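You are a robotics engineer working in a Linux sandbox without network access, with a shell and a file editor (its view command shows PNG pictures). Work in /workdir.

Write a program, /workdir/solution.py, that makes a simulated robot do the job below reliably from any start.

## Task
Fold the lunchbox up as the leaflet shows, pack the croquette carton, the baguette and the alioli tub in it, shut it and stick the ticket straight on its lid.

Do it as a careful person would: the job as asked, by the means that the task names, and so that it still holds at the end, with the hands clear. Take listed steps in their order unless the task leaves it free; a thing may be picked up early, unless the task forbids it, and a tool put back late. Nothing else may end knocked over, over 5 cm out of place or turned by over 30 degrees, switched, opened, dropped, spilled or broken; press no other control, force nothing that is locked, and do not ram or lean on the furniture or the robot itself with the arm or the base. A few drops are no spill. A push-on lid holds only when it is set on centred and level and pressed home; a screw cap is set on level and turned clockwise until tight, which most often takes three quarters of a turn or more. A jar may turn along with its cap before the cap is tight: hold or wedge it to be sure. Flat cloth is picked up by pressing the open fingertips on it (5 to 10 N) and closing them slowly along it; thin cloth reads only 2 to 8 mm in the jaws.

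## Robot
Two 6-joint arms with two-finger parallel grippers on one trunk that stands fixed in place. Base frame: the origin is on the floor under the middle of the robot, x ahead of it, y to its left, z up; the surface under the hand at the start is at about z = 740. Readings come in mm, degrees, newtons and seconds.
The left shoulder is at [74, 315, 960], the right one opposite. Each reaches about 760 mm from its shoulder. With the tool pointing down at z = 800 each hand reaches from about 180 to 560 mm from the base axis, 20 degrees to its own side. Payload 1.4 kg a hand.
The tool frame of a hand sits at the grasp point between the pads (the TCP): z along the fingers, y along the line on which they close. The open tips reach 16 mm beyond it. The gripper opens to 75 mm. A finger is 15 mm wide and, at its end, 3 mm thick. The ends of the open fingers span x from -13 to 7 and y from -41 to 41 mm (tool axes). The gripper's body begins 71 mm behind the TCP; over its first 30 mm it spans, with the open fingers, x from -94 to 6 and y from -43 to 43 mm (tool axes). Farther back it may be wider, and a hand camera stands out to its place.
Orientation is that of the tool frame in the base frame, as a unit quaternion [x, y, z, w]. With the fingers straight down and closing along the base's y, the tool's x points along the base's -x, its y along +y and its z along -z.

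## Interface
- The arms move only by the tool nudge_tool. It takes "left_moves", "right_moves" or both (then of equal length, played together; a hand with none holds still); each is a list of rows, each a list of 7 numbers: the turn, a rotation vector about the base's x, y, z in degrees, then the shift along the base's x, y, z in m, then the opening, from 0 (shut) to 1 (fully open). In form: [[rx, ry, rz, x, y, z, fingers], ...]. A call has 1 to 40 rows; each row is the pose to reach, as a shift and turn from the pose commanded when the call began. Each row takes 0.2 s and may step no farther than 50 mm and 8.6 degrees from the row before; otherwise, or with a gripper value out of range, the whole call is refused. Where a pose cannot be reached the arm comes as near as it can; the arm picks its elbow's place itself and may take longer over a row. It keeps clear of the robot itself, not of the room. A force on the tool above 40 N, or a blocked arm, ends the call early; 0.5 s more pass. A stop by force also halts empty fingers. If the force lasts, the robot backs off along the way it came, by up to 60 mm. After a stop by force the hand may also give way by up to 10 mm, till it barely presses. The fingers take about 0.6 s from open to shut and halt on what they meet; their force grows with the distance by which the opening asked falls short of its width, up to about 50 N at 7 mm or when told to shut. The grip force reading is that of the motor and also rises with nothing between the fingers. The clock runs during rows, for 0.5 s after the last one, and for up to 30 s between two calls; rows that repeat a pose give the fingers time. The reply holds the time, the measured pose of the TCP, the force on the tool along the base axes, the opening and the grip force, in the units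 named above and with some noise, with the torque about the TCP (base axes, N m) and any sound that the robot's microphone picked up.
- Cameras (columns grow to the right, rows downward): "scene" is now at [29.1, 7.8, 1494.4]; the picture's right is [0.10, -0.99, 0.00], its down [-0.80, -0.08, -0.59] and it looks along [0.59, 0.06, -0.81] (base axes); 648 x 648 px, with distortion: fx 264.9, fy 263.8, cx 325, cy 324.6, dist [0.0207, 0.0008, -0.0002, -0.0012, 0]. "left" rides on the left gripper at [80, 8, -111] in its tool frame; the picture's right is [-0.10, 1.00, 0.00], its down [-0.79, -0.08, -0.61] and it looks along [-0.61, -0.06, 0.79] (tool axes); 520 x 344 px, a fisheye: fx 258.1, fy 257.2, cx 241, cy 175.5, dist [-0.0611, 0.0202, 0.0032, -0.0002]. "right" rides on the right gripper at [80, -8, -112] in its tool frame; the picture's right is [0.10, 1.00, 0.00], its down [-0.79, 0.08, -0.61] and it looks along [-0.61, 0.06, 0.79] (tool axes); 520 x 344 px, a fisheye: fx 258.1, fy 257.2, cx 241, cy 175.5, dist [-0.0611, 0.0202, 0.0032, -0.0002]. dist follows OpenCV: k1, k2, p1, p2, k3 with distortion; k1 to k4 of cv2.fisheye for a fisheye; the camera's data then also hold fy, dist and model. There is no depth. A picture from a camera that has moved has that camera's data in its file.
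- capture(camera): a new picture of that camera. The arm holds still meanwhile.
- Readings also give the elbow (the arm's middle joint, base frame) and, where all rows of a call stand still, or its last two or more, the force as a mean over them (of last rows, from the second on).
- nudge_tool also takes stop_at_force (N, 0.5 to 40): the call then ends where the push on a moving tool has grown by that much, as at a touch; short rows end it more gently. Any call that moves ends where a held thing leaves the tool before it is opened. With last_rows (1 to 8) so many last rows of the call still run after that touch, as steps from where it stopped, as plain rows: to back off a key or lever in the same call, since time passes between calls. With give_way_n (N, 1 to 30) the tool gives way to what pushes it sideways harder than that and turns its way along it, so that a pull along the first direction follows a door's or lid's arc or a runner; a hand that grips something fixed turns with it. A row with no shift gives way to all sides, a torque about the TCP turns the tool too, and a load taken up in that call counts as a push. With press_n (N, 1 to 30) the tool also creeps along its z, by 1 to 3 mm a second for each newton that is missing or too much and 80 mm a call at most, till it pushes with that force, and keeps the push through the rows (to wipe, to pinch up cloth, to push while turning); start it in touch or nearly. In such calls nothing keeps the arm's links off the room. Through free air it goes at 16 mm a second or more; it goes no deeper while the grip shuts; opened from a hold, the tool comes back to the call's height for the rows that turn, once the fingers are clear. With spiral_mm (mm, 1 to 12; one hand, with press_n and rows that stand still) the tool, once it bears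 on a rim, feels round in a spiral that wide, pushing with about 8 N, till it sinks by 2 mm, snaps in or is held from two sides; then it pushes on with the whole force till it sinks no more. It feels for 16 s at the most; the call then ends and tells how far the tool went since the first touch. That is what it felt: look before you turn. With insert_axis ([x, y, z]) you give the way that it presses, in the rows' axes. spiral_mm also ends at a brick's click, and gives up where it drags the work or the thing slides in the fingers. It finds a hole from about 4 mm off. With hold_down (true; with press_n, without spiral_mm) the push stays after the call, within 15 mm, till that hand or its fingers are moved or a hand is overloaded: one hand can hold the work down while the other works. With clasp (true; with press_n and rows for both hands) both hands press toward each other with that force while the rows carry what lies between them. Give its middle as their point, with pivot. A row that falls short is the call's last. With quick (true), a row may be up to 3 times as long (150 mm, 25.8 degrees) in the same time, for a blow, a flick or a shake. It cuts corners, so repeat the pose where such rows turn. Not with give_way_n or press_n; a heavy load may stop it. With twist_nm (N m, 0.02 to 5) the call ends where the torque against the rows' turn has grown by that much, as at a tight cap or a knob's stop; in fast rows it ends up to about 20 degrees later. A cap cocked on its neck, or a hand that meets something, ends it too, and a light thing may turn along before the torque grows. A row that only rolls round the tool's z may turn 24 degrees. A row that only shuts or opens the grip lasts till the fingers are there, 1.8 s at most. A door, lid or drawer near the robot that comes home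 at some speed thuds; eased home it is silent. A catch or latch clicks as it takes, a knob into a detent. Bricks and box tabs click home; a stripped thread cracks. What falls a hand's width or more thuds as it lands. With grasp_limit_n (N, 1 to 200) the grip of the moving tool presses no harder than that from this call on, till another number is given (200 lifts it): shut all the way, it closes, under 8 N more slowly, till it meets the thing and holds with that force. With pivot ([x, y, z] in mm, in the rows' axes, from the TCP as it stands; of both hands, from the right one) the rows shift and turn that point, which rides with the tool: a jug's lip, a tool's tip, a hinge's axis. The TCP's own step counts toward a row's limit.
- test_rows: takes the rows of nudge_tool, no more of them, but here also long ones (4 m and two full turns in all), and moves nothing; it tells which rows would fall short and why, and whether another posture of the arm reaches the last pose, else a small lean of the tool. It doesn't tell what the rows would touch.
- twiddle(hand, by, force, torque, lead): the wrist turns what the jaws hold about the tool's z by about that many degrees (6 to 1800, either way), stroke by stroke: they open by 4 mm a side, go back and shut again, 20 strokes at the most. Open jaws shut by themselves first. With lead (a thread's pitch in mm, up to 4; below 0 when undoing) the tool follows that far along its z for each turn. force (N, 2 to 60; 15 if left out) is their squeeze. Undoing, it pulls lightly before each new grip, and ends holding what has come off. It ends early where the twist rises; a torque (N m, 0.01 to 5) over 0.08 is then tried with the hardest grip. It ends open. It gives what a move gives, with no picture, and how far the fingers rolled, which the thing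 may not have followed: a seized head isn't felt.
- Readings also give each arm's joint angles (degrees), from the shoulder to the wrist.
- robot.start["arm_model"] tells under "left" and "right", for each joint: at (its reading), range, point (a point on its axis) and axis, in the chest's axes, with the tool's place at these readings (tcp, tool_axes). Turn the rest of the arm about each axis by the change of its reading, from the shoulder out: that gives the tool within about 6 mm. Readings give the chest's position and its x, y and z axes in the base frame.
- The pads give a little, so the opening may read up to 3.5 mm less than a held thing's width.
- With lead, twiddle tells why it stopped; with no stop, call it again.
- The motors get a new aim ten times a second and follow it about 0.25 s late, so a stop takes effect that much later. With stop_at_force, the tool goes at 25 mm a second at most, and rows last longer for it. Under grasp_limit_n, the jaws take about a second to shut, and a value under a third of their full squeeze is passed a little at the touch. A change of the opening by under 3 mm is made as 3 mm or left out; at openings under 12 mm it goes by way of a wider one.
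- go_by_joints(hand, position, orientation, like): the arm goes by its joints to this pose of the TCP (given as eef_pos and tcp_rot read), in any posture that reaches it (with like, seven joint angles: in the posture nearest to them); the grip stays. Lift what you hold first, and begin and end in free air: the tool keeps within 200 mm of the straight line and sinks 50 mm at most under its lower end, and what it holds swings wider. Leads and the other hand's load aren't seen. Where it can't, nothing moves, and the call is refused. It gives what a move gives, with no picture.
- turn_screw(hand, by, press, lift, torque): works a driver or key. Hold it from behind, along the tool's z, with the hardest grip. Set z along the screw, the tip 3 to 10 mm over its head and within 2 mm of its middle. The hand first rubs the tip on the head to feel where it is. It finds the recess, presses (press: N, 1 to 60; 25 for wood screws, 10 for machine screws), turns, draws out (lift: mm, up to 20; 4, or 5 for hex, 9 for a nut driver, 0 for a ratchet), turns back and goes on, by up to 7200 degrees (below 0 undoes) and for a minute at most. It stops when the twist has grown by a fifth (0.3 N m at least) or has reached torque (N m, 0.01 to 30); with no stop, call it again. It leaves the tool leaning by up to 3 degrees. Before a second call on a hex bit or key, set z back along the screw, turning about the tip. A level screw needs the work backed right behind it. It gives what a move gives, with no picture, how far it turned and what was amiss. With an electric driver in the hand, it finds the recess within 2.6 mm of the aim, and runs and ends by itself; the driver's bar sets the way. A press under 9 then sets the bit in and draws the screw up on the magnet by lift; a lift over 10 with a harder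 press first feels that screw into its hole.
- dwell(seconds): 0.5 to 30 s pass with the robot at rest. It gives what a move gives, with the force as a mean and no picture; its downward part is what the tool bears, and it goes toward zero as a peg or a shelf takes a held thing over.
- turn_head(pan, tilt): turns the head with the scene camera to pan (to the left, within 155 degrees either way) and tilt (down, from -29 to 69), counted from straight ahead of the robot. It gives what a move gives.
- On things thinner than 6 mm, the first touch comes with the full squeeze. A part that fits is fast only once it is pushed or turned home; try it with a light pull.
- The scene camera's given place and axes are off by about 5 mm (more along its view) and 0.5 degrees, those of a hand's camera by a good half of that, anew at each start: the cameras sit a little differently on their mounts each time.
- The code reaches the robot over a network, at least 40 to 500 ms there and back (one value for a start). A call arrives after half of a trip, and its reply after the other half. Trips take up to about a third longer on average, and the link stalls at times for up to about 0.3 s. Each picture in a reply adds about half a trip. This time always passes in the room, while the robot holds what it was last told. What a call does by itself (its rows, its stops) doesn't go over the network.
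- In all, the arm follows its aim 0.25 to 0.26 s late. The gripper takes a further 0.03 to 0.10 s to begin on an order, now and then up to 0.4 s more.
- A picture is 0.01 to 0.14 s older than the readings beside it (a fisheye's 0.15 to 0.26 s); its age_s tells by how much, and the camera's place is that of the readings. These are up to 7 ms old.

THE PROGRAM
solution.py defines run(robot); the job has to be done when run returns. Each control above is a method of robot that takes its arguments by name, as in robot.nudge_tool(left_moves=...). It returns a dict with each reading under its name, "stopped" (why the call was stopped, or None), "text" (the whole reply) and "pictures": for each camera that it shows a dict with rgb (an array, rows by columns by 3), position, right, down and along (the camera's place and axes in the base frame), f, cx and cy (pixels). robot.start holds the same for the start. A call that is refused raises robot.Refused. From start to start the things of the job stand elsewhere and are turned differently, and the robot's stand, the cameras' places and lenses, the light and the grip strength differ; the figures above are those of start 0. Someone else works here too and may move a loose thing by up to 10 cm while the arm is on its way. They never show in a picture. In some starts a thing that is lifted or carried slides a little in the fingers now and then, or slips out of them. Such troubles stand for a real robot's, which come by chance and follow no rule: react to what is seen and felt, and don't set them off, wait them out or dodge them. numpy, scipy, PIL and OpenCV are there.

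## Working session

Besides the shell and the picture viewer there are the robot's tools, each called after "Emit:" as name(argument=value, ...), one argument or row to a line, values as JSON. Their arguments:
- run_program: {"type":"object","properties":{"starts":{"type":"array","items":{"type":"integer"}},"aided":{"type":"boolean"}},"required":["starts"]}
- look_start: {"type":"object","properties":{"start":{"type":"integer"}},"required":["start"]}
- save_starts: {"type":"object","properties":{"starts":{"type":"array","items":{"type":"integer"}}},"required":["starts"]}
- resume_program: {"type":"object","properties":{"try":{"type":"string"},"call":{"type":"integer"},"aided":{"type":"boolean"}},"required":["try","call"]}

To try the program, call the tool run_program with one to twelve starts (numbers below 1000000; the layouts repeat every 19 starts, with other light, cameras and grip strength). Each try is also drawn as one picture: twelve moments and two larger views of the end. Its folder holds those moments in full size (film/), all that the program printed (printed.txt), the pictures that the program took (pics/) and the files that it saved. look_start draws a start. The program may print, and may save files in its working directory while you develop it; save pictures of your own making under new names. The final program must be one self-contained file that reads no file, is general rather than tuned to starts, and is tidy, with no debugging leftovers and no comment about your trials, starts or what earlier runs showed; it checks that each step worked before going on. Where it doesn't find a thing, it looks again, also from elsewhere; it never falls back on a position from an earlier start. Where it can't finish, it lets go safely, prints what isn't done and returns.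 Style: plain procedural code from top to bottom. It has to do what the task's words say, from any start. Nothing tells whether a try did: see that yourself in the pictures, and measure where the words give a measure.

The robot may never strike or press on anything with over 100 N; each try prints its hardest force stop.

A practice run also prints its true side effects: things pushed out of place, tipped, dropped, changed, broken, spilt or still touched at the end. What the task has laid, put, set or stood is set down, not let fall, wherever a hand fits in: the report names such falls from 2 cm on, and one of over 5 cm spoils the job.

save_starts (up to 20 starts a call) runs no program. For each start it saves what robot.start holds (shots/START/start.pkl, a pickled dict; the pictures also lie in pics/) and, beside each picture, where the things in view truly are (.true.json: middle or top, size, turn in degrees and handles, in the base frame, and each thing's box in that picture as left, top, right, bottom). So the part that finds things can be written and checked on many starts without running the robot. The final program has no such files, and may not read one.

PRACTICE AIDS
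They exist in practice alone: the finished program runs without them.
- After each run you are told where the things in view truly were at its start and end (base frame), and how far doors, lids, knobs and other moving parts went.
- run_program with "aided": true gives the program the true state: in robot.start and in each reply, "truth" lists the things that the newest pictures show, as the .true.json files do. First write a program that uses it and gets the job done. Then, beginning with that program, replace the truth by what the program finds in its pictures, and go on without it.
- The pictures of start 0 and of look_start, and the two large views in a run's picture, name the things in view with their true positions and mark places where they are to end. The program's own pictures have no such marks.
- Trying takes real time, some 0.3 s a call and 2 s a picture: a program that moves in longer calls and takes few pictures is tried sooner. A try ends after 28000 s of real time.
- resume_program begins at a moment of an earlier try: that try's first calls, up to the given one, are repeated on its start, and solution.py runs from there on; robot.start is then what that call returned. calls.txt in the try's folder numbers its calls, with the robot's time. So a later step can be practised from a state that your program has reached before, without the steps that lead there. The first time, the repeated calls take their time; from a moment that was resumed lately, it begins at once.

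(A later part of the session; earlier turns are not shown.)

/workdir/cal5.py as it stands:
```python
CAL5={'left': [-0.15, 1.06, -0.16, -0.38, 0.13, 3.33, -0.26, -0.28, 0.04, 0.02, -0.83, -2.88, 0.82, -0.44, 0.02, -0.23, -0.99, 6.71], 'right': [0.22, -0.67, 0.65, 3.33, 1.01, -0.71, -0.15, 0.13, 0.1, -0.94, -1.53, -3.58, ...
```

```bash
cd /workdir && cat steps.py
```

```text
SIDE = {"left": 1, "right": -1}
OTHER = {"left": "right", "right": "left"}


def go(hand, *ways, **options):
    if not move(**{hand: list(ways)}, **options):
        show("FAILED", hand)
        angles("failed", (hand, "scene"))
        raise RuntimeError("move failed")


def sin(a):
    return np.sin(np.radians(a))


def cos(a):
    return np.cos(np.radians(a))


def gap_of(hand, expected):
    if S.get("dry"):
        S[hand]["grip"] = expected / 75
        return expected
    return S["last"][hand + "_finger_gap"] + 2


def eased(hand, p, R):
    """The tool's attitude leant toward the shoulder as far as it takes to reach p."""
    axis = unit(np.cross(vec(0, 0, 1), S[hand]["points"][0] - p))
    for lean in range(0, 61, 4):
        q, miss = solve(hand, p, rot(lean * axis) @ R, S[hand]["goal"])
        if miss < 1 and q[3] < 78:
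            break
    return rot(lean * axis) @ R


def hover(hand, p, R=None, grip=None, speed=250):
    return way(p, eased(hand, p, goal_pose(hand)[1] if R is None else R), grip, speed=speed)


def park(hand):
    p = goal_pose(hand)[0]
    go(hand, hover(hand, vec(p[0], p[1], max(p[2], 890))), way(vec(280, SIDE[hand] * 340, 960), rot([0, -5, 0]) @ DOWN, speed=250))


def land(hand, p, R, grip, height=110):
    go(hand, hover(hand, p + [0, 0, height], R, grip), way(p + [0, 0, 12], R, speed=120))
    settle(hand)
    go(hand, way(p, speed=15))


def lift(hand, height=130, R=None):
    p = goal_pose(hand)[0]
    go(hand, way(p + [0, 0, 15], speed=50), hover(hand, vec(p[0], p[1], TABLE + height), R))


def drag(hand, x, y, yaw, u=0.0):
    """Slides the blank under two fingertips."""
    R = held(180)
    land(hand, at(u, 0, 3), R, 1)
    go(hand, way(force=[0, 0, -10], rows=3))
    p0, R0 = tip_pose(hand)
    turn = rot([0, 0, yaw]) @ S["box"][1].T
    goal = vec(x, y, TABLE) + turn @ (p0 - S["box"][0])
    goal[2] = TABLE + 3
    shift = goal - p0
    go(hand, way(force=vec(0, 0, -10) + 5 * unit(shift)), way(goal, turn @ R, force=vec(0, 0, -10) + 5 * unit(shift), speed=50), way(force=[0, 0, -8]))
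    show("dragged", hand)
    S["box"] = (vec(x, y, TABLE), rot([0, 0, yaw]))
    lift(hand)
    relocate((hand,))


def relax(hand):
    S[hand].update(goal=S[hand]["q"].copy(), force=np.zeros(6))
    send({hand: [(S[hand]["q"].copy(), S[hand]["grip"])] * 2})


def anchor(hand, u, v, swing=0, gap=40, press=18, camera=180, tilt=0):
    R = held(camera, swing, tilt)
    p = at(u, v, 3 + 4 * sin(swing) + gap / 2 * abs(sin(tilt)))
    go(hand, hover(hand, p + [0, 0, 100], R, gap / 75), way(p + [0, 0, 12], R, speed=120), way(p, speed=20), way(force=[0, 0, -press], rows=3), grasp_limit_n=200)


def check(tag, hand):
    show(tag, hand)
    angles(tag, (hand,))


def lift_flap(hand, hinge, outward, R, gap, path, push, aside=0.0):
    """The pad of the outer finger finds the flap's edge on the table and carries it along the path of (reach, height, share of the push)."""
    out = along(*outward, 0)
    inward = -out + aside * along(0, 1, 0)
    offset = -np.sign(out @ R[:, 1]) * gap / 2 * R[:, 1]

    def pad(reach, height):
        return at(*hinge, height) + reach * out + offset

    land(hand, pad(path[0][0] + 8, 0), R, gap / 75)
    go(hand, way(force=[0, 0, -3], rows=2), way(pad(path[0][0] - 2, 0), force=-push * out - [0, 0, 1.5], speed=20), way(force=-push * out - [0, 0, 1.5], rows=2))
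    show("edge", hand)
    for part in (path[1:4], path[4:7], path[7:]):
        if part:
            go(hand, *[way(pad(reach, height), force=share * push * inward, speed=35) for reach, height, share in part])
            check("up", hand)
    reach, height, _ = path[-1]
    go(hand, way(pad(reach + 35, height), speed=80), way(pad(reach + 45, max(110, height + 50))))


def arc(length, *angles_and_shares):
    return [(length * cos(a), length * sin(a), share) for a, share in angles_and_shares]


def step_place():
    drag("right", 325, 0, 0)


def fold_ear(hand, end):
    s = SIDE[hand]
    park(hand)
    anchor(OTHER[hand], end * 85, -s * 72, 0, 20, tilt=s * 12)
    path = arc(56.7, (0, 1), (8, 1), (20, 0.9), (35, 0.8), (50, 0.7), (63, 0.5), (75, 0.3)) + [(5, 42, 0.2), (-12, 36, 0.3)]
    lift_flap(hand, (end * 88, s * 99.8), (0, s), held(180, 0, -s * 6), 75, path, 6)
    S["folds"][hand + (" back ear" if end > 0 else " front ear")] = 60
    lift(OTHER[hand])
    relocate((hand,))


def step_back_ears():
    for hand in HANDS:
        fold_ear(hand, 1)


def on_ear(end, s, angle, a, b):
    return at(end * (61.5 + a * cos(angle) - b * sin(angle)), s * 99.8, 1.5 + a * sin(angle) + b * cos(angle))


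def turned(angle, pitch, grip=None, moment=0.0, press=0.0, aside=0.0, **options):
    S["folds"]["back"] = angle
    return way(on_ear(1, -1, angle, 24, 30) + along(0, -aside, 0), held(180, pitch), grip, vec(0, 0, -press), torque=along(0, -moment, 0), **options)


def grip_back_ear():
    rest = S["folds"].get("back", 0)
    pitch = max(0, rest - 37)
    w = turned(rest, pitch, 50 / 75, aside=19)
    go("right", way(w["p"] - 90 * w["R"][:, 2], w["R"], 50 / 75, speed=250), way(w["p"] - 40 * w["R"][:, 2]))
    settle("right")
    go("right", turned(rest, pitch, aside=19, speed=80), *[turned(rest, pitch, g / 75, aside=max(0, g / 2 - 5)) for g in (38, 26, 14)], turned(rest, pitch, 0, rows=4), grasp_limit_n=200)
    S["folds"]["right back ear"] = 90
    check("gripped", "right")
    return rest, rest - pitch


def free_back_ear(top, lag):
    rest = max(top - 40, 0.4 * top)
    go("right", *[turned(a, a - lag, None, 0.01 * (a - rest), 2, speed=70) for a in np.linspace(top, rest, 7)[1:]])
    w = turned(rest, rest - lag, 40 / 75, aside=14, rows=3)
    S["folds"]["right back ear"] = 60
    go("right", w, way(w["p"] - 60 * w["R"][:, 2]), way(at(-10, -100, 150), held(180, 10)))


def step_back_wall():
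    anchor("left", -15, 50)
    grip_back_ear()
    lift("left")
    park("left")
    start = S["box"][0].copy()
    ways = []
    for angle in np.linspace(0, 55, 12)[1:]:
        S["box"][0][:] = start + (vec(415, 0, TABLE) - start) * np.clip((angle - 20) / 32, 0, 1)
        ways.append(turned(angle, angle, None, 0.006 * angle, 3, speed=60))
    go("right", *ways)
    check("top", "right")
    free_back_ear(55, 0)
    relocate(("right",))


def step_forward():
    drag("right", 388, 0, 0, -30)


def step_front_ears():
    for hand in HANDS:
        fold_ear(hand, -1)


def pinch(hand, hinge, outward, length, camera, top, swing, first):
    """One fingertip stands by the hinge, the other squeezes the flap's edge, and the hand tips over the standing one."""
    rest = S["folds"].get("front", 0)
    inset, out = 7 + length * (1 - cos(rest)), along(*outward, 0)
    sign = np.sign(out @ held(camera)[:, 1])
    foot = at(*hinge, 3) - inset * out

    def standing(tilt, gap, grip=None, press=20, **options):
        turn = swing * max(0, tilt - 10) / (top - 10)
        R = held(camera, turn, sign * tilt)
        return way(foot + sign * gap / 2 * R[:, 1] + [0, 0, 4 * sin(turn)], R, grip, vec(0, 0, -press), lever=-sign * gap / 2, **options)

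    start = -1.5 if rest < 5 else 0.5
    w = standing(start, 75)
    land(hand, w["p"], w["R"], 1, 110 if first else 45)
    go(hand, standing(start, 75, rows=4))
    go(hand, standing(start, 70, 0, rows=6), grasp_limit_n=12 if rest < 5 else 8)
    gap = gap_of(hand, 70)
    show("shut", hand)
    p, R = tip_pose(hand)
    foot[:2] += 0.7 * (p - sign * gap / 2 * R[:, 1] - foot)[:2]
    tilts = [t for t in (-0.5, 0.5, 1.5, 3, 5, 7.5, *np.arange(11, top, 4.5), top) if t > start + (rest >= 5) * 4]
    for low, high, squeeze in ((-5, 13, 12 if rest < 5 else 8), (13, 25, 8), (25, 90, 6)):
        ways = [standing(t, gap - inset * (1 - cos(t)) - inset * np.tan(np.radians(rest + 8)) * sin(t)) for t in tilts if low < t <= high]
        if ways:
            go(hand, *ways, grasp_limit_n=squeeze)
    check("top", hand)


def let_go(hand, R):
    relax(hand)
    p = tip_pose(hand)[0]
    go(hand, way(p + [0, 0, 3], grip=1, rows=3), way(p + [-3, 0, 30], R, speed=80), grasp_limit_n=200)


def step_front_lift():
    park("right")
    for count, (top, swing) in enumerate(((24, 0), (38, 10), (38, 18))):
        pinch("left", (-61.5, 84), (-1, 0), 63, 90, top, swing, count == 0)
        if count < 2:
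            let_go("left", held(90, 5, 15))
            relocate(("left",))
    S["folds"]["front"] = 50


def crease_torque(angle, rest):
    return 0.011 * min(angle - rest, 0.36 * angle + 16)


def step_front_crease():
    held_at, rest = S["folds"]["front"], 18
    start = S["box"][0].copy()

    def on_wall(angle, lean, gap=None, press=0.0, moment=0.0, inward=0.0, aside=0.0, **options):
        R = held(270, 22 + lean / 6, lean)
        S["folds"]["front"] = angle
        p = at(-61.5 - 42 * cos(angle), -56, 1.5 + 42 * sin(angle)) + aside * np.sign(along(1, 0, 0) @ R[:, 1]) * R[:, 1]
        return way(p, R, None if gap is None else gap / 75, along(inward, 0, -press), torque=along(0, moment, 0), **options)

    lean = -26
    w = on_wall(lean + 86, lean, 75)
    go("right", way(w["p"] + [0, 0, 90], w["R"], 1), way(w["p"] + [0, 0, 35]))
    settle("right")
    go("right", way(w["p"], speed=80))
    check("down", "right")
    go("right", way(grip=0, rows=6), grasp_limit_n=200)
    check("gripped", "right")
    relax("left")
    p, R = tip_pose("left")
    go("left", way(p + [0, 0, 3], grip=1, rows=3), way(p + [-3, 20, 30], held(90, 30, 33), speed=80), way(p + [0, 80, 90], held(100, 25, 15)), grasp_limit_n=200)
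    park("left")
    check("alone", "right")
    for part in ((lean + 95, 75, 90), (105, 118, 130)):
        ways = []
        for angle in part:
            torque = crease_torque(angle, rest)
            press = torque / 0.09 + max(0, angle - 100) / 3
            S["box"][0][:] = start + (vec(360, 0, TABLE) - start) * np.clip((angle - 60) / 40, 0, 1)
            ways.append(on_wall(angle, angle - 90, None, press, torque + press * 0.044 * cos(angle), speed=60))
        go("right", *ways)
        check("stroke", "right")
    go("right", on_wall(130, 40, 20, 19, 0.15, 3, 8.5, rows=4))
    check("open", "right")
    for angle, lean, inward in ((145, 30, 3), (160, 15, 2), (175, 3, 0)):
        go("right", on_wall(angle, lean, 30, 21, 0, inward, 13.5, speed=40))
        check("down", "right")
    go("right", on_wall(150, 3, 40, 12, 0, 0, 18.5, speed=60), on_wall(120, 3, 50, 4, 0, 0, 22, speed=60))
    go("right", way(goal_pose("right")[0] + [0, 0, 90], speed=100))
    S["folds"]["front"] = 90
    relocate(("right",))


def side_point(outer, inner, length):
    return 63.1 * cos(outer) + 6.8 * cos(outer + inner / 2) + length * cos(outer + inner), 63.1 * sin(outer) + 6.8 * sin(outer + inner / 2) + length * sin(outer + inner)


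def step_side_walls():
    for hand in HANDS:
        s = SIDE[hand]
        park(hand)
        anchor(OTHER[hand], -10, -s * 66, 8, 20, tilt=s * 12)
        path = [(*side_point(a, b, length), share) for a, b, length, share in ((0, 0, 61.2, 1), (3, 4, 61.2, 1), (9, 10, 61.2, 0.9), (18, 20, 61.2, 0.8), (28, 30, 61.2, 0.6), (37, 40, 61.2, 0.4), (45, 45, 35, 0.3), (65, 55, 35, 0.4), (88, 62, 35, 0.4))]
        lift_flap(hand, (-10, s * 103.2), (0, s), held(180, 8, -s * 6), 75, path, 6)
        S["folds"].update({hand + " outer": 46, hand + " top": 17, hand + " inner": 17})
        lift(OTHER[hand], 170)
        relocate((hand,))


STEPS = [step_place, step_back_ears, step_back_wall, step_forward, step_front_lift, step_front_crease]
```

```bash
cd /workdir && cat core.py && cat model.py && cat dbg.py && cat build.py
```

```text
import numpy as np
import cv2
from scipy.spatial.transform import Rotation
from scipy.optimize import least_squares
from scipy.ndimage import map_coordinates

HANDS = ("left", "right")
JOINTS = [0, 1, 3, 4, 5, 6]
STIFFNESS = np.array([80.0, 80.0, 80.0, 10.0, 10.0, 10.0])
DEAD_BAND = np.array([0.35, 1.3, 0.95, 0.55, 0.65, 0.6])
TIP = np.array([1.0, 0.0, 16.0])
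DOWN = np.diag([-1.0, 1.0, -1.0])
S = {}


def vec(*v):
    return np.array(v, float)


def unit(v):
    v = np.asarray(v, float)
    return v / np.linalg.norm(v)


def rot(v):
    return cv2.Rodrigues(np.radians(np.asarray(v, float)))[0]


def rotvec(R):
    return np.degrees(Rotation.from_matrix(R).as_rotvec())


def cross(a, b):
    return np.stack([a[..., 1] * b[..., 2] - a[..., 2] * b[..., 1], a[..., 2] * b[..., 0] - a[..., 0] * b[..., 2],
                     a[..., 0] * b[..., 1] - a[..., 1] * b[..., 0]], -1)


def frame(z, x):
    z = unit(z)
    x = unit(np.asarray(x, float) - z * np.dot(x, z))
    return np.c_[x, np.cross(z, x), z]


def setup(robot):
    start = robot.start
    S.update(robot=robot, last=start)
    chest = np.array(start["chest position"])
    for hand in HANDS:
        m = start["arm_model"][hand]
        axes = np.array(m["axis"])[JOINTS]
        S[hand] = dict(at=np.array(m["at"])[JOINTS], limits=np.array(m["range"])[JOINTS],
                       points=np.array(m["point"])[JOINTS] + [0, 0, round(chest[2])],
                       axes=axes / np.linalg.norm(axes, axis=1)[:, None],
                       tcp=np.array(m["tcp"]) + [0, 0, round(chest[2])],
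                       tool=Rotation.from_matrix(np.array(m["tool_axes"]).T).as_matrix(),
                       cal=np.zeros(18), grip=min(1.0, start[hand + "_finger_gap"] / 75))
        read_joints(hand)
        S[hand].update(aim=S[hand]["q"].copy(), goal=S[hand]["q"].copy(), force=np.zeros(6))


def chain(hand, q):
    arm = S[hand]
    R, t, points, axes = np.eye(3), np.zeros(3), np.empty((6, 3)), np.empty((6, 3))
    for i in range(6):
        points[i], axes[i] = R @ arm["points"][i] + t, R @ arm["axes"][i]
        R = R @ rot(arm["axes"][i] * (q[i] - arm["at"][i]))
        t = points[i] - R @ arm["points"][i]
    return R @ arm["tcp"] + t, R @ arm["tool"], points, axes


def true_chain(hand, q, cal=None):
    cal = S[hand]["cal"] if cal is None else cal
    p, R, points, axes = chain(hand, q + cal[:6])
    B = rot(cal[12:15])
    t = points[0] + cal[15:18] - B @ points[0]
    return B @ (p + R @ TIP) + t, B @ R, points @ B.T + t, axes @ B.T


def solve(hand, p, R, q, model=true_chain):
    limits = S[hand]["limits"]
    q = q.copy()
    for _ in range(50):
        now, Rnow, points, axes = model(hand, q)
        e = np.r_[p - now, 150 * cv2.Rodrigues(R @ Rnow.T)[0].ravel()]
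        if e @ e < 4e-4:
            break
        Jm = np.r_[cross(axes, now - points).T, 150 * axes.T]
        dq = np.degrees(np.linalg.solve(Jm.T @ Jm + 30 * np.eye(6), Jm.T @ e))
        q = np.clip(q + dq * min(1, 15 / np.abs(dq).max()), limits[:, 0] + 2, limits[:, 1] - 2)
    return q, np.linalg.norm(e)


def read_joints(hand):
    r = S["last"]
    q = np.array(r[hand + "_joint angles"])[JOINTS]
    p = np.array(r[hand + "_eef_pos"])
    _, R, _, _ = chain(hand, q)
    S[hand]["q"] = solve(hand, p, R, q, chain)[0]


def tip_pose(hand):
    return true_chain(hand, S[hand]["q"])[:2]


def goal_pose(hand):
    return true_chain(hand, S[hand]["goal"])[:2]


def take(reply):
    S["last"] = reply
    for hand in HANDS:
        read_joints(hand)
    for line in reply["text"].split("\n"):
        if not line.startswith(("time", "left_", "right_", "chest", "head", "left joints", "right joints", "stops so")):
            print("   >>", reply["time"], line)
    return reply


def send(aims, **options):
    """aims: for each hand a list of (joint aim, opening), one for each row."""
    count = max(len(a) for a in aims.values())
    aims = {h: a + a[-1:] * (count - len(a)) for h, a in aims.items()}
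    poses = {h: [chain(h, S[h]["aim"])[:2]] for h in aims}
    rows = []
    for i in range(count):
        before = {h: rows[-1][h][0] if rows else S[h]["aim"] for h in aims}
        need = 1
        for h in aims:
            (p0, R0), (p1, R1) = poses[h][-1], chain(h, aims[h][i][0])[:2]
            need = max(need, np.linalg.norm(p1 - p0) / 46, np.linalg.norm(rotvec(R1 @ R0.T)) / 8.2)
            poses[h].append((p1, R1))
        need = int(np.ceil(need))
        for k in range(1, need + 1):
            rows.append({h: (before[h] + (aims[h][i][0] - before[h]) * k / need, aims[h][i][1]) for h in aims})
    for first in range(0, len(rows), 40):
        part, moves = rows[first:first + 40], {}
        for h in aims:
            p0, R0 = chain(h, S[h]["aim"])[:2]
            moves[h + "_moves"] = []
            for row in part:
                p, R = chain(h, row[h][0])[:2]
                moves[h + "_moves"].append([*map(float, rotvec(R @ R0.T)), *map(float, (p - p0) / 1000), float(row[h][1])])
        reply = take(S["robot"].nudge_tool(**moves, **options))
        for h in aims:
            S[h]["aim"], S[h]["grip"] = part[-1][h]
        S.setdefault("log", []).append(({h: [r[h][0] for r in part] for h in aims}, {h: S[h]["q"] for h in HANDS}, reply["time"]))
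        if reply["stopped"] or "out of reach" in reply["text"]:
            for h in aims:
                S[h].update(aim=S[h]["q"].copy(), goal=S[h]["q"].copy())
            return False
    return True


def way(p=None, R=None, grip=None, force=None, speed=150.0, rows=1, lever=0.0, torque=None):
    return dict(p=p, R=R, grip=grip, force=force, speed=speed, rows=rows, lever=lever, torque=torque)


def trace(hand, ways):
    arm = S[hand]
    q, grip, force = arm["goal"], arm["grip"], arm["force"]
    p, R = goal_pose(hand)
    out = []
    for w in ways:
        p1 = p if w["p"] is None else np.asarray(w["p"], float)
        R1 = R if w["R"] is None else w["R"]
        grip1 = grip if w["grip"] is None else w["grip"]
        force1 = np.zeros(3) if w["force"] is None else np.asarray(w["force"], float)
        force1 = np.r_[force1, np.cross(w["lever"] * R1[:, 1], force1) + (0 if w["torque"] is None else 1000 * np.asarray(w["torque"], float))]
        turn = rotvec(R1 @ R.T)
        n = int(np.ceil(max(w["rows"], np.linalg.norm(p1 - p) / (0.2 * w["speed"]), np.linalg.norm(turn) / min(6.5, 2 + 0.04 * w["speed"]))))
        for k in np.arange(1, n + 1) / n:
            q, miss = solve(hand, p + (p1 - p) * k, rot(turn * k) @ R, q)
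            if miss > 3:
                S["misses"] = S.get("misses", 0) + 1
                if S["misses"] < 6:
                    print("MISS", hand, round(miss), (p + (p1 - p) * k).round(), q.round())
                if miss > 12 and not S.get("dry"):
                    raise RuntimeError("out of reach")
            out.append((q, grip1, force + (force1 - force) * k))
        p, R, grip, force = p1, R1, grip1, force1
    return out


def push_offset(hand, q, force):
    p, _, points, axes = true_chain(hand, q)
    return np.degrees((cross(axes, p - points) @ force[:3] + axes @ force[3:]) / 1000 / STIFFNESS)


def compensate(hand, steps):
    arm = S[hand]
    at, aims = arm["q"].copy(), []
    for q, grip, force in steps:
        push = push_offset(hand, q, force)
        side = np.clip((q - at) / 0.06, -1, 1)
        side = np.where(np.abs(push) > 0.5 * DEAD_BAND, np.where(np.abs(q - at) > 0.15, side, np.sign(push)), side)
        aims.append((np.clip(q + push + side * DEAD_BAND, arm["limits"][:, 0] + 0.5, arm["limits"][:, 1] - 0.5), grip))
        at = q
    return aims


def move(left=None, right=None, **options):
    steps = {h: trace(h, w) for h, w in zip(HANDS, (left, right)) if w}
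    ok = send({h: compensate(h, s) for h, s in steps.items()}, **options)
    if ok:
        for h, s in steps.items():
            S[h]["goal"], _, S[h]["force"] = s[-1]
    return ok


def settle(*hands, tolerance=1.0, tries=4):
    for _ in range(tries):
        aims = {}
        for h in hands:
            arm = S[h]
            if np.linalg.norm(tip_pose(h)[0] - goal_pose(h)[0]) > tolerance:
                e = arm["goal"] - arm["q"]
                lead = arm["aim"] - arm["q"]
                loaded = np.sign(lead) == np.sign(e)
                aim = np.where(loaded & (np.abs(lead) > 0.6 * DEAD_BAND), arm["aim"] + e, arm["goal"] + 0.8 * np.sign(e) * DEAD_BAND)
                aims[h] = [(np.where(np.abs(e) > 0.07, aim, arm["q"] + 0.5 * lead), arm["grip"])]
        if not aims:
            return
        send(aims)


def picture(camera):
    reply = S["robot"].capture(camera=camera)
    S["truth"] = reply.get("truth")
    return reply["pictures"][camera]


TABLE = 740.0
PANELS = {}


def add_panel(name, parent, hinge, axis, outline):
    PANELS[name] = dict(parent=parent, hinge=vec(*hinge, 1.5), axis=vec(*axis, 0), outline=np.array([(u, v, 1.5) for u, v in outline]))


def mirrored(half):
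    return [(u, -v) for u, v in half[::-1]]


def both_halves(half):
    return half + mirrored(half)


add_panel("base", None, (0, 0), (1, 0), both_halves([(-61.5, 103.2), (61.5, 103.2)]))
add_panel("front", "base", (-61.5, 0), (0, 1), both_halves([(-113.5, 0.01), (-116.5, 7.5), (-124.5, 11), (-124.5, 99.8), (-61.5, 99.8)]))
add_panel("back", "base", (61.5, 0), (0, -1), both_halves([(61.5, 99.8), (124.5, 99.8)]))
add_panel("lid", "back", (124.5, 0), (0, -1), both_halves([(124.5, 91.7), (244.5, 91.7)]))
add_panel("tuck", "lid", (244.5, 0), (0, -1), both_halves([(244.5, 86), (281, 86), (291, 83.3), (298.3, 76), (301, 66)]))
for side, hand in ((1, "left"), (-1, "right")):
    for name, parent, hinge, outline in (
            ("front ear", "front", 99.8, [(-123.5, 99.8), (-121.5, 134), (-108, 156.5), (-69, 156.5), (-65, 152.5), (-65, 99.8)]),
            ("back ear", "back", 99.8, [(65, 99.8), (65, 152.5), (69, 156.5), (108, 156.5), (121.5, 134), (123.5, 99.8)]),
            ("outer", "base", 103.2, [(-63, 103.2), (-63, 166.3), (63, 166.3), (63, 103.2)]),
            ("top", hand + " outer", 166.3, [(-60, 166.3), (-60, 173.1), (60, 173.1), (60, 166.3)]),
            ("inner", hand + " top", 173.1, [(-59, 173.1), (-56.5, 234.3), (56.5, 234.3), (59, 173.1)]),
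            ("wing", "lid", 91.7, [(127, 91.7), (131, 105), (141, 119), (157, 132), (179, 144.7), (220, 144.7), (238, 91.7)])):
        add_panel(hand + " " + name, parent, (0, side * hinge), (side, 0), outline if side > 0 else mirrored(outline))


def panel_frames(folds):
    frames = {"base": (np.eye(3), np.zeros(3))}
    for name, panel in PANELS.items():
        if panel["parent"]:
            R0, t0 = frames[panel["parent"]]
            R = rot(panel["axis"] * folds.get(name, 0.0))
            frames[name] = (R0 @ R, t0 + R0 @ (panel["hinge"] - R @ panel["hinge"]))
    return frames


def at(u, v, z):
    return S["box"][0] + S["box"][1] @ vec(u, v, z)


def along(*direction):
    return S["box"][1] @ vec(*direction)


def held(camera, swing=0.0, tilt=0.0):
    """The tool over the box: camera toward that azimuth, swung toward the camera, tilted toward a finger."""
    return S["box"][1] @ rot([0, 0, camera - 180]) @ rot([tilt, 0, 0]) @ rot([0, -swing, 0]) @ DOWN


import pickle, base64
np.set_printoptions(precision=1, suppress=True, linewidth=200)
A=np.array
SHORT={'right front ear':'right front ear','left front ear':'left front ear','right back ear':'right back ear','left back ear':'left back ear','front wall':'front','back wall':'back','right outer wall':'right outer','left outer wall':'left outer','right wall top':'right top','left wall top':'left top','right inner wall':'right inner','left inner wall':'left inner','lid':'lid','tuck flap':'tuck','right lid wing':'right wing','left lid wing':'left wing'}
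PIV={'lunchbox front wall':(-61.5,0),'lunchbox back wall':(61.5,0),'lunchbox left outer wall':(0,103.2),'lunchbox right outer wall':(0,-103.2)}
def tb(p): return (p-S['box'][0])@S['box'][1]
def show(tag,*hands):
    for h in hands or HANDS:
        p,R=tip_pose(h); g,Rg=goal_pose(h)
        print(tag,'t=%.0f'%S['last']['time'],h[0],'tip',tb(p),'err',(p-g)@S['box'][1],'rot %.1f'%np.linalg.norm(rotvec(R@Rg.T)),'F',(A(S['last'][h+'_contact_force'])@S['box'][1]).round(),'M',(100*A(S['last'][h+'_moment'])@S['box'][1]).round(),'gap',S['last'][h+'_finger_gap'])
def truth_box(T):
    if 'lunchbox' not in T: return None
    b=T['lunchbox']; c=A(b['centre'][:2]); yaw=b['yaw']+90
    yaw=(yaw+90)%180-90
    P=[(0,0)]+[PIV[n] for n in PIV if n in T]; Q=[c]+[T[n]['pivot'][:2] for n in PIV if n in T]
    P=A(P,float);Q=A(Q,float)
    f=lambda x:np.r_[(P@rot([0,0,x[2]])[:2,:2].T+x[:2]-Q).ravel(),(x[2]-yaw)*1.0]
    return least_squares(f,np.r_[c,yaw]).x
def angles(tag,cams=('scene',)):
    a={};T={}
    for c in cams:
        picture(c); T.update({t['name']:t for t in S['truth'] or []})
    for t in T.values():
        if 'now' in t: a[SHORT[t['name'][9:]]]=round(t['now'])
    x=truth_box(T); S['T']=T
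    print('  ##',tag,'#%d'%S['calls'],x if x is not None else '','tilt %d'%T['lunchbox']['tilt'] if x is not None and T['lunchbox']['tilt'] else '',' '.join(f"{''.join(w[0] for w in k.split()).upper() if ' ' in k else k}={v}" for k,v in sorted(a.items()) if v!=0))
    return a
def relocate(cams=('scene',)):
    a=angles('at',cams); x=truth_box(S['T'])
    if x is not None: S['box']=(vec(x[0],x[1],740),rot([0,0,x[2]]))
    S['folds'].update(a)
class Counting:
    def __init__(s,r): s.r=r; s.start=r.start; s.Refused=r.Refused
    def __getattr__(s,n):
        f=getattr(s.r,n)
        def g(**k):
            S['calls']+=1
            return f(**k)
        return g
def run(robot):
    S['calls']=0
    if STATE:
        S.update(pickle.loads(base64.b64decode(STATE))); S.update(robot=Counting(robot),last=robot.start)
    else:
        setup(Counting(robot)); S['folds']={}
        for h in HANDS: S[h]['cal']=A(CAL5[h]); S[h]['cal'][17]+=1
    for i in range(FIRST,min(LAST+1,len(STEPS))):
        print('=====',i,STEPS[i].__name__,'call',S['calls'])
        relocate()
        STEPS[i]()
        pickle.dump({k:v for k,v in S.items() if k not in('robot','last','log','truth','T')},open('ckpt_%d.pkl'%(i+1),'wb'))
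    relocate()
import sys,glob,base64,pickle
# build.py FIRST LAST [RUN]
first,last=int(sys.argv[1]),int(sys.argv[2]); state=''
if first:
    f=glob.glob('runs/%03d_*/ckpt_%d.pkl'%(int(sys.argv[3]),first))[0]; b=open(f,'rb').read(); state=base64.b64encode(b).decode()
    print('resume',f.split('/')[1],'call',pickle.loads(b)['calls'])
s=''.join(open(f).read() for f in ('core.py','model.py','steps.py','cal5.py','dbg.py'))
open('solution.py','w').write(s+f'\nFIRST,LAST,STATE={first},{last},"{state}"\n')
```

```bash
cd /workdir && cat dry.py && cat tmp/d.py && sed -i 's/((24, 0), (38, 10), (38, 18))/((24, 0), (38, 10), (38, 24))/; s/R = held(270, 22 + lean \/ 6, lean)/R = held(270, 26 + lean \/ 10, lean)/' steps.py && python3 tmp/d.py 337 2 -2 3 5
```

```text
# offline check of reach and clearances: exec after core.py+model.py+steps
import pickle,types
A=np.array; np.set_printoptions(precision=1,suppress=True,linewidth=200)
def hand_points(gap,hand):
    P=[];L=[]
    for sg in (1,-1):
        for k in np.linspace(0,1,16):
            z=16-74*k; x0=-3-77*k; th=3+21*k
            for x in np.linspace(x0,6,2+int(8*k)):
                for y in (0,th): P.append((x,sg*(gap/2+y),z)); L.append('tip' if k<0.15 else 'finger')
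    w=max(45,gap/2+25)
    for z in (-58,-85):
        for x in np.linspace(-94,6,11):
            for y in np.linspace(-w,w,11):
                if z==-58 and abs(y)<gap/2: P.append((x,y,-70))
                else: P.append((x,y,z))
                L.append('rail')
    for z in np.arange(-85,-230,-15):
        for a in np.radians(np.arange(0,360,30)): P.append((-44+32*np.cos(a),32*np.sin(a),z)); L.append('wrist')
    cy=8 if hand=='left' else -8
    for x in np.arange(-10,75,8): P.append((x,cy,-120)); L.append('stalk')
    for d in np.r_[np.eye(3),-np.eye(3),A([[a,b,c] for a in(1,-1) for b in(1,-1) for c in (1,-1)])/1.73]: P.append(A([88,cy,-118])+17*d); L.append('cam')
    return A(P)-TIP,A(L)
def slab_dist(P,poly):
    a=poly[:,:2]; b=np.roll(a,-1,0); X=P[:,None,:2]-a; E=b-a
    t=np.clip((X*E).sum(2)/(E*E).sum(1),0,1); d=np.linalg.norm(X-t[...,None]*E,axis=2).min(1)
    c=((a[:,1]>P[:,None,1])!=(b[:,1]>P[:,None,1]))&(X[...,0]<E[:,0]*X[...,1]/np.where(E[:,1]==0,1e-9,E[:,1]))
    d=np.where(c.sum(1)%2==1,0,d)
    return np.hypot(d,np.maximum(abs(P[:,2]-1.5)-1.5,0))
AL,AX=pickle.load(open('tmp/armfit.pkl','rb'))
def spheres(h,q):
    p,R,pts,ax=chain(h,q)
    f=unit(pts[3]-pts[2]); F=[(pts[3],np.c_[f,ax[3],np.cross(f,ax[3])]),(pts[3],np.c_[ax[4],ax[3],np.cross(ax[4],ax[3])]),(pts[5],np.c_[ax[4],np.cross(ax[5],ax[4]),ax[5]]),(p,R)]
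    return A([F[l][0]+F[l][1]@x[:3] for l,x in zip(AL,AX)])
def arm_gap(ql,qr):
    return (np.linalg.norm(spheres('left',ql)[:,None]-spheres('right',qr),axis=2)-AX[:,3,None]-AX[:,3]).min()
REPORT={}; QR={}
def note(key,d,info):
    if d<REPORT.get(key,(1e9,))[0]: REPORT[key]=(d,info)
def world_points(h,q,grip):
    p,R,pts,_=true_chain(h,q); P,L=hand_points(grip*75,h); W=P@R.T+p
    return W,L,pts
def check_row(state,folds,moving,forces={}):
    C={h:world_points(h,*state[h]) for h in HANDS}; F=panel_frames(folds)
    for h in moving:
        W,L,pts=C[h]; Bx=(W-S['box'][0])@S['box'][1]; tip=(true_chain(h,state[h][0])[0]-S['box'][0])@S['box'][1]
        q=state[h][0]; lo,hi=QR.get(h,(q,q)); QR[h]=(np.minimum(lo,q),np.maximum(hi,q))
        pc,Rc,_,_=chain(h,q+push_offset(h,q,forces.get(h,np.zeros(6)))); Wc=(hand_points(state[h][1]*75,h)[0]+TIP)@Rc.T+pc
        d=np.hypot(np.maximum(Wc[:,0]-160,0),np.maximum(np.maximum(780-Wc[:,2],Wc[:,2]-865),0)); i=d.argmin(); note((h,'PLATE'),d[i]-20,(L[i],tip.round()))
        m=L!='tip'; i=np.where(m)[0][W[m,2].argmin()]; note((h,'table'),W[i,2]-740+5,(L[i],tip.round()))
    for h in HANDS:
        W,L,pts=C[h]; Bx=(W-S['box'][0])@S['box'][1]; tip=(true_chain(h,state[h][0])[0]-S['box'][0])@S['box'][1]; m=L!='tip'
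        for n,P in PANELS.items():
            R,t=F[n]; d=slab_dist((Bx[m]-t)@R,P['outline']); i=d.argmin(); note((h,n),d[i],(L[m][i],tip.round()))
    from scipy.spatial import cKDTree
    tips=np.concatenate([((true_chain(h,state[h][0])[0]-S['box'][0])@S['box'][1]).round() for h in HANDS])
    def more(h):
        W,L,pts=C[h]; return W
    d,i=cKDTree(C['left'][0]).query(C['right'][0]); j=d.argmin(); note(('both','HANDS'),d[j],(C['right'][1][j],C['left'][1][i[j]],tips))
    note(('both','LIMIT'),arm_gap(*[state[h][0]+push_offset(h,state[h][0],forces.get(h,S[h]['force'])) for h in HANDS])-17,(tips,))
_way=way
def way(*a,**k):
    w=_way(*a,**k); w['folds']=dict(S['folds']); return w
def move(left=None,right=None,**opt):
    rows={}
    for h,ws in zip(HANDS,(left,right)):
        if not ws: continue
        rows[h]=[]; prev=dict(S['shown'])
        for w in ws:
            st=trace(h,[w])
            for k,s in enumerate(st):
                f={n:prev.get(n,0)+(w['folds'].get(n,0)-prev.get(n,0))*(k+1)/len(st) for n in w['folds']}
                rows[h].append((s[0],s[1],f,s[2]))
            S[h].update(goal=st[-1][0],q=st[-1][0],grip=st[-1][1],force=st[-1][2]); prev=w['folds']
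    n=max(len(r) for r in rows.values()); S['t']+=0.2*n+0.9
    for i in range(n):
        st={h:(rows[h][min(i,len(rows[h])-1)][:2] if h in rows else (S[h]['q'],S[h]['grip'])) for h in HANDS}
        f=max(rows.values(),key=len)[i][2]
        check_row(st,f,rows,{h:r[min(i,len(r)-1)][3] for h,r in rows.items()})
    S['shown']=f
    for h in HANDS: S['last'][h+'_finger_gap']=max(S[h]['grip']*75,S.get('drygap',0))
    return True
def settle(*a,**k): S['t']+=1.5
def report(tag,lim=8):
    print('==',tag,'t=%.0f'%S['t'],' '.join(f"{h[0]}:{QR[h][0].round().astype(int)}..{QR[h][1].round().astype(int)}" for h in QR))
    for k,(d,i) in REPORT.items():
        if d<lim: print('    ',k[0],k[1],'%.0f'%d,*i)
    REPORT.clear(); QR.clear(); S['misses']=0
def angles(*a,**k): return {}
def show(*a,**k): pass
def relocate(*a,**k): pass
def dry_setup(x,y,yaw,start=5):
    setup(types.SimpleNamespace(start=pickle.load(open(f'shots/{start}/start.pkl','rb'))))
    S.update(box=(vec(x,y,740),rot([0,0,yaw])),folds={},shown={},t=0,dry=True)
    S['robot']=types.SimpleNamespace(dwell=lambda **k:None)
def relax(h): S[h]['force']=np.zeros(6)
import sys
for f in ('core.py','model.py','steps.py','dry.py'): exec(open(f).read())
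dry_setup(*[float(a) for a in sys.argv[1:4]])
first=int(sys.argv[4]) if len(sys.argv)>4 else 0
for i,f in enumerate(STEPS[:int(sys.argv[5])+1 if len(sys.argv)>5 else 99]):
    if i<first:
        _c=check_row; check_row=lambda *a:None; f(); check_row=_c
    else: f(); report(f.__name__)
== step_forward t=96 r:[33 36 57 48 90 33]..[41 58 78 72 94 41]
== step_front_lift t=150 r:[-9 -6 61 66 89 -9]..[ 41  44 110  75  91  41] l:[ -4  -6  75  20  52 -63]..[ 52  58 127  76  99 -10]
     left base 6 finger [-81.  84.  26.]
== step_front_crease t=184 r:[ -4 -15  76 -14  46 -62]..[ 52  58 145  69  95 -10] l:[ -9 -17  87 -29  52 -63]..[ 45  52 162  71  89  -9]
     left base 5 finger [-81.  84.  27.]
     left front 5 finger [-81.  84.  26.]
     left left front ear 8 finger [-81.  84.  26.]
     right front 0 finger [-83. -56.  38.]
     both LIMIT 3 [-82.  87.  32. -83. -56.  38.]
     left PLATE 0 rail [-84. 104.  56.]
```

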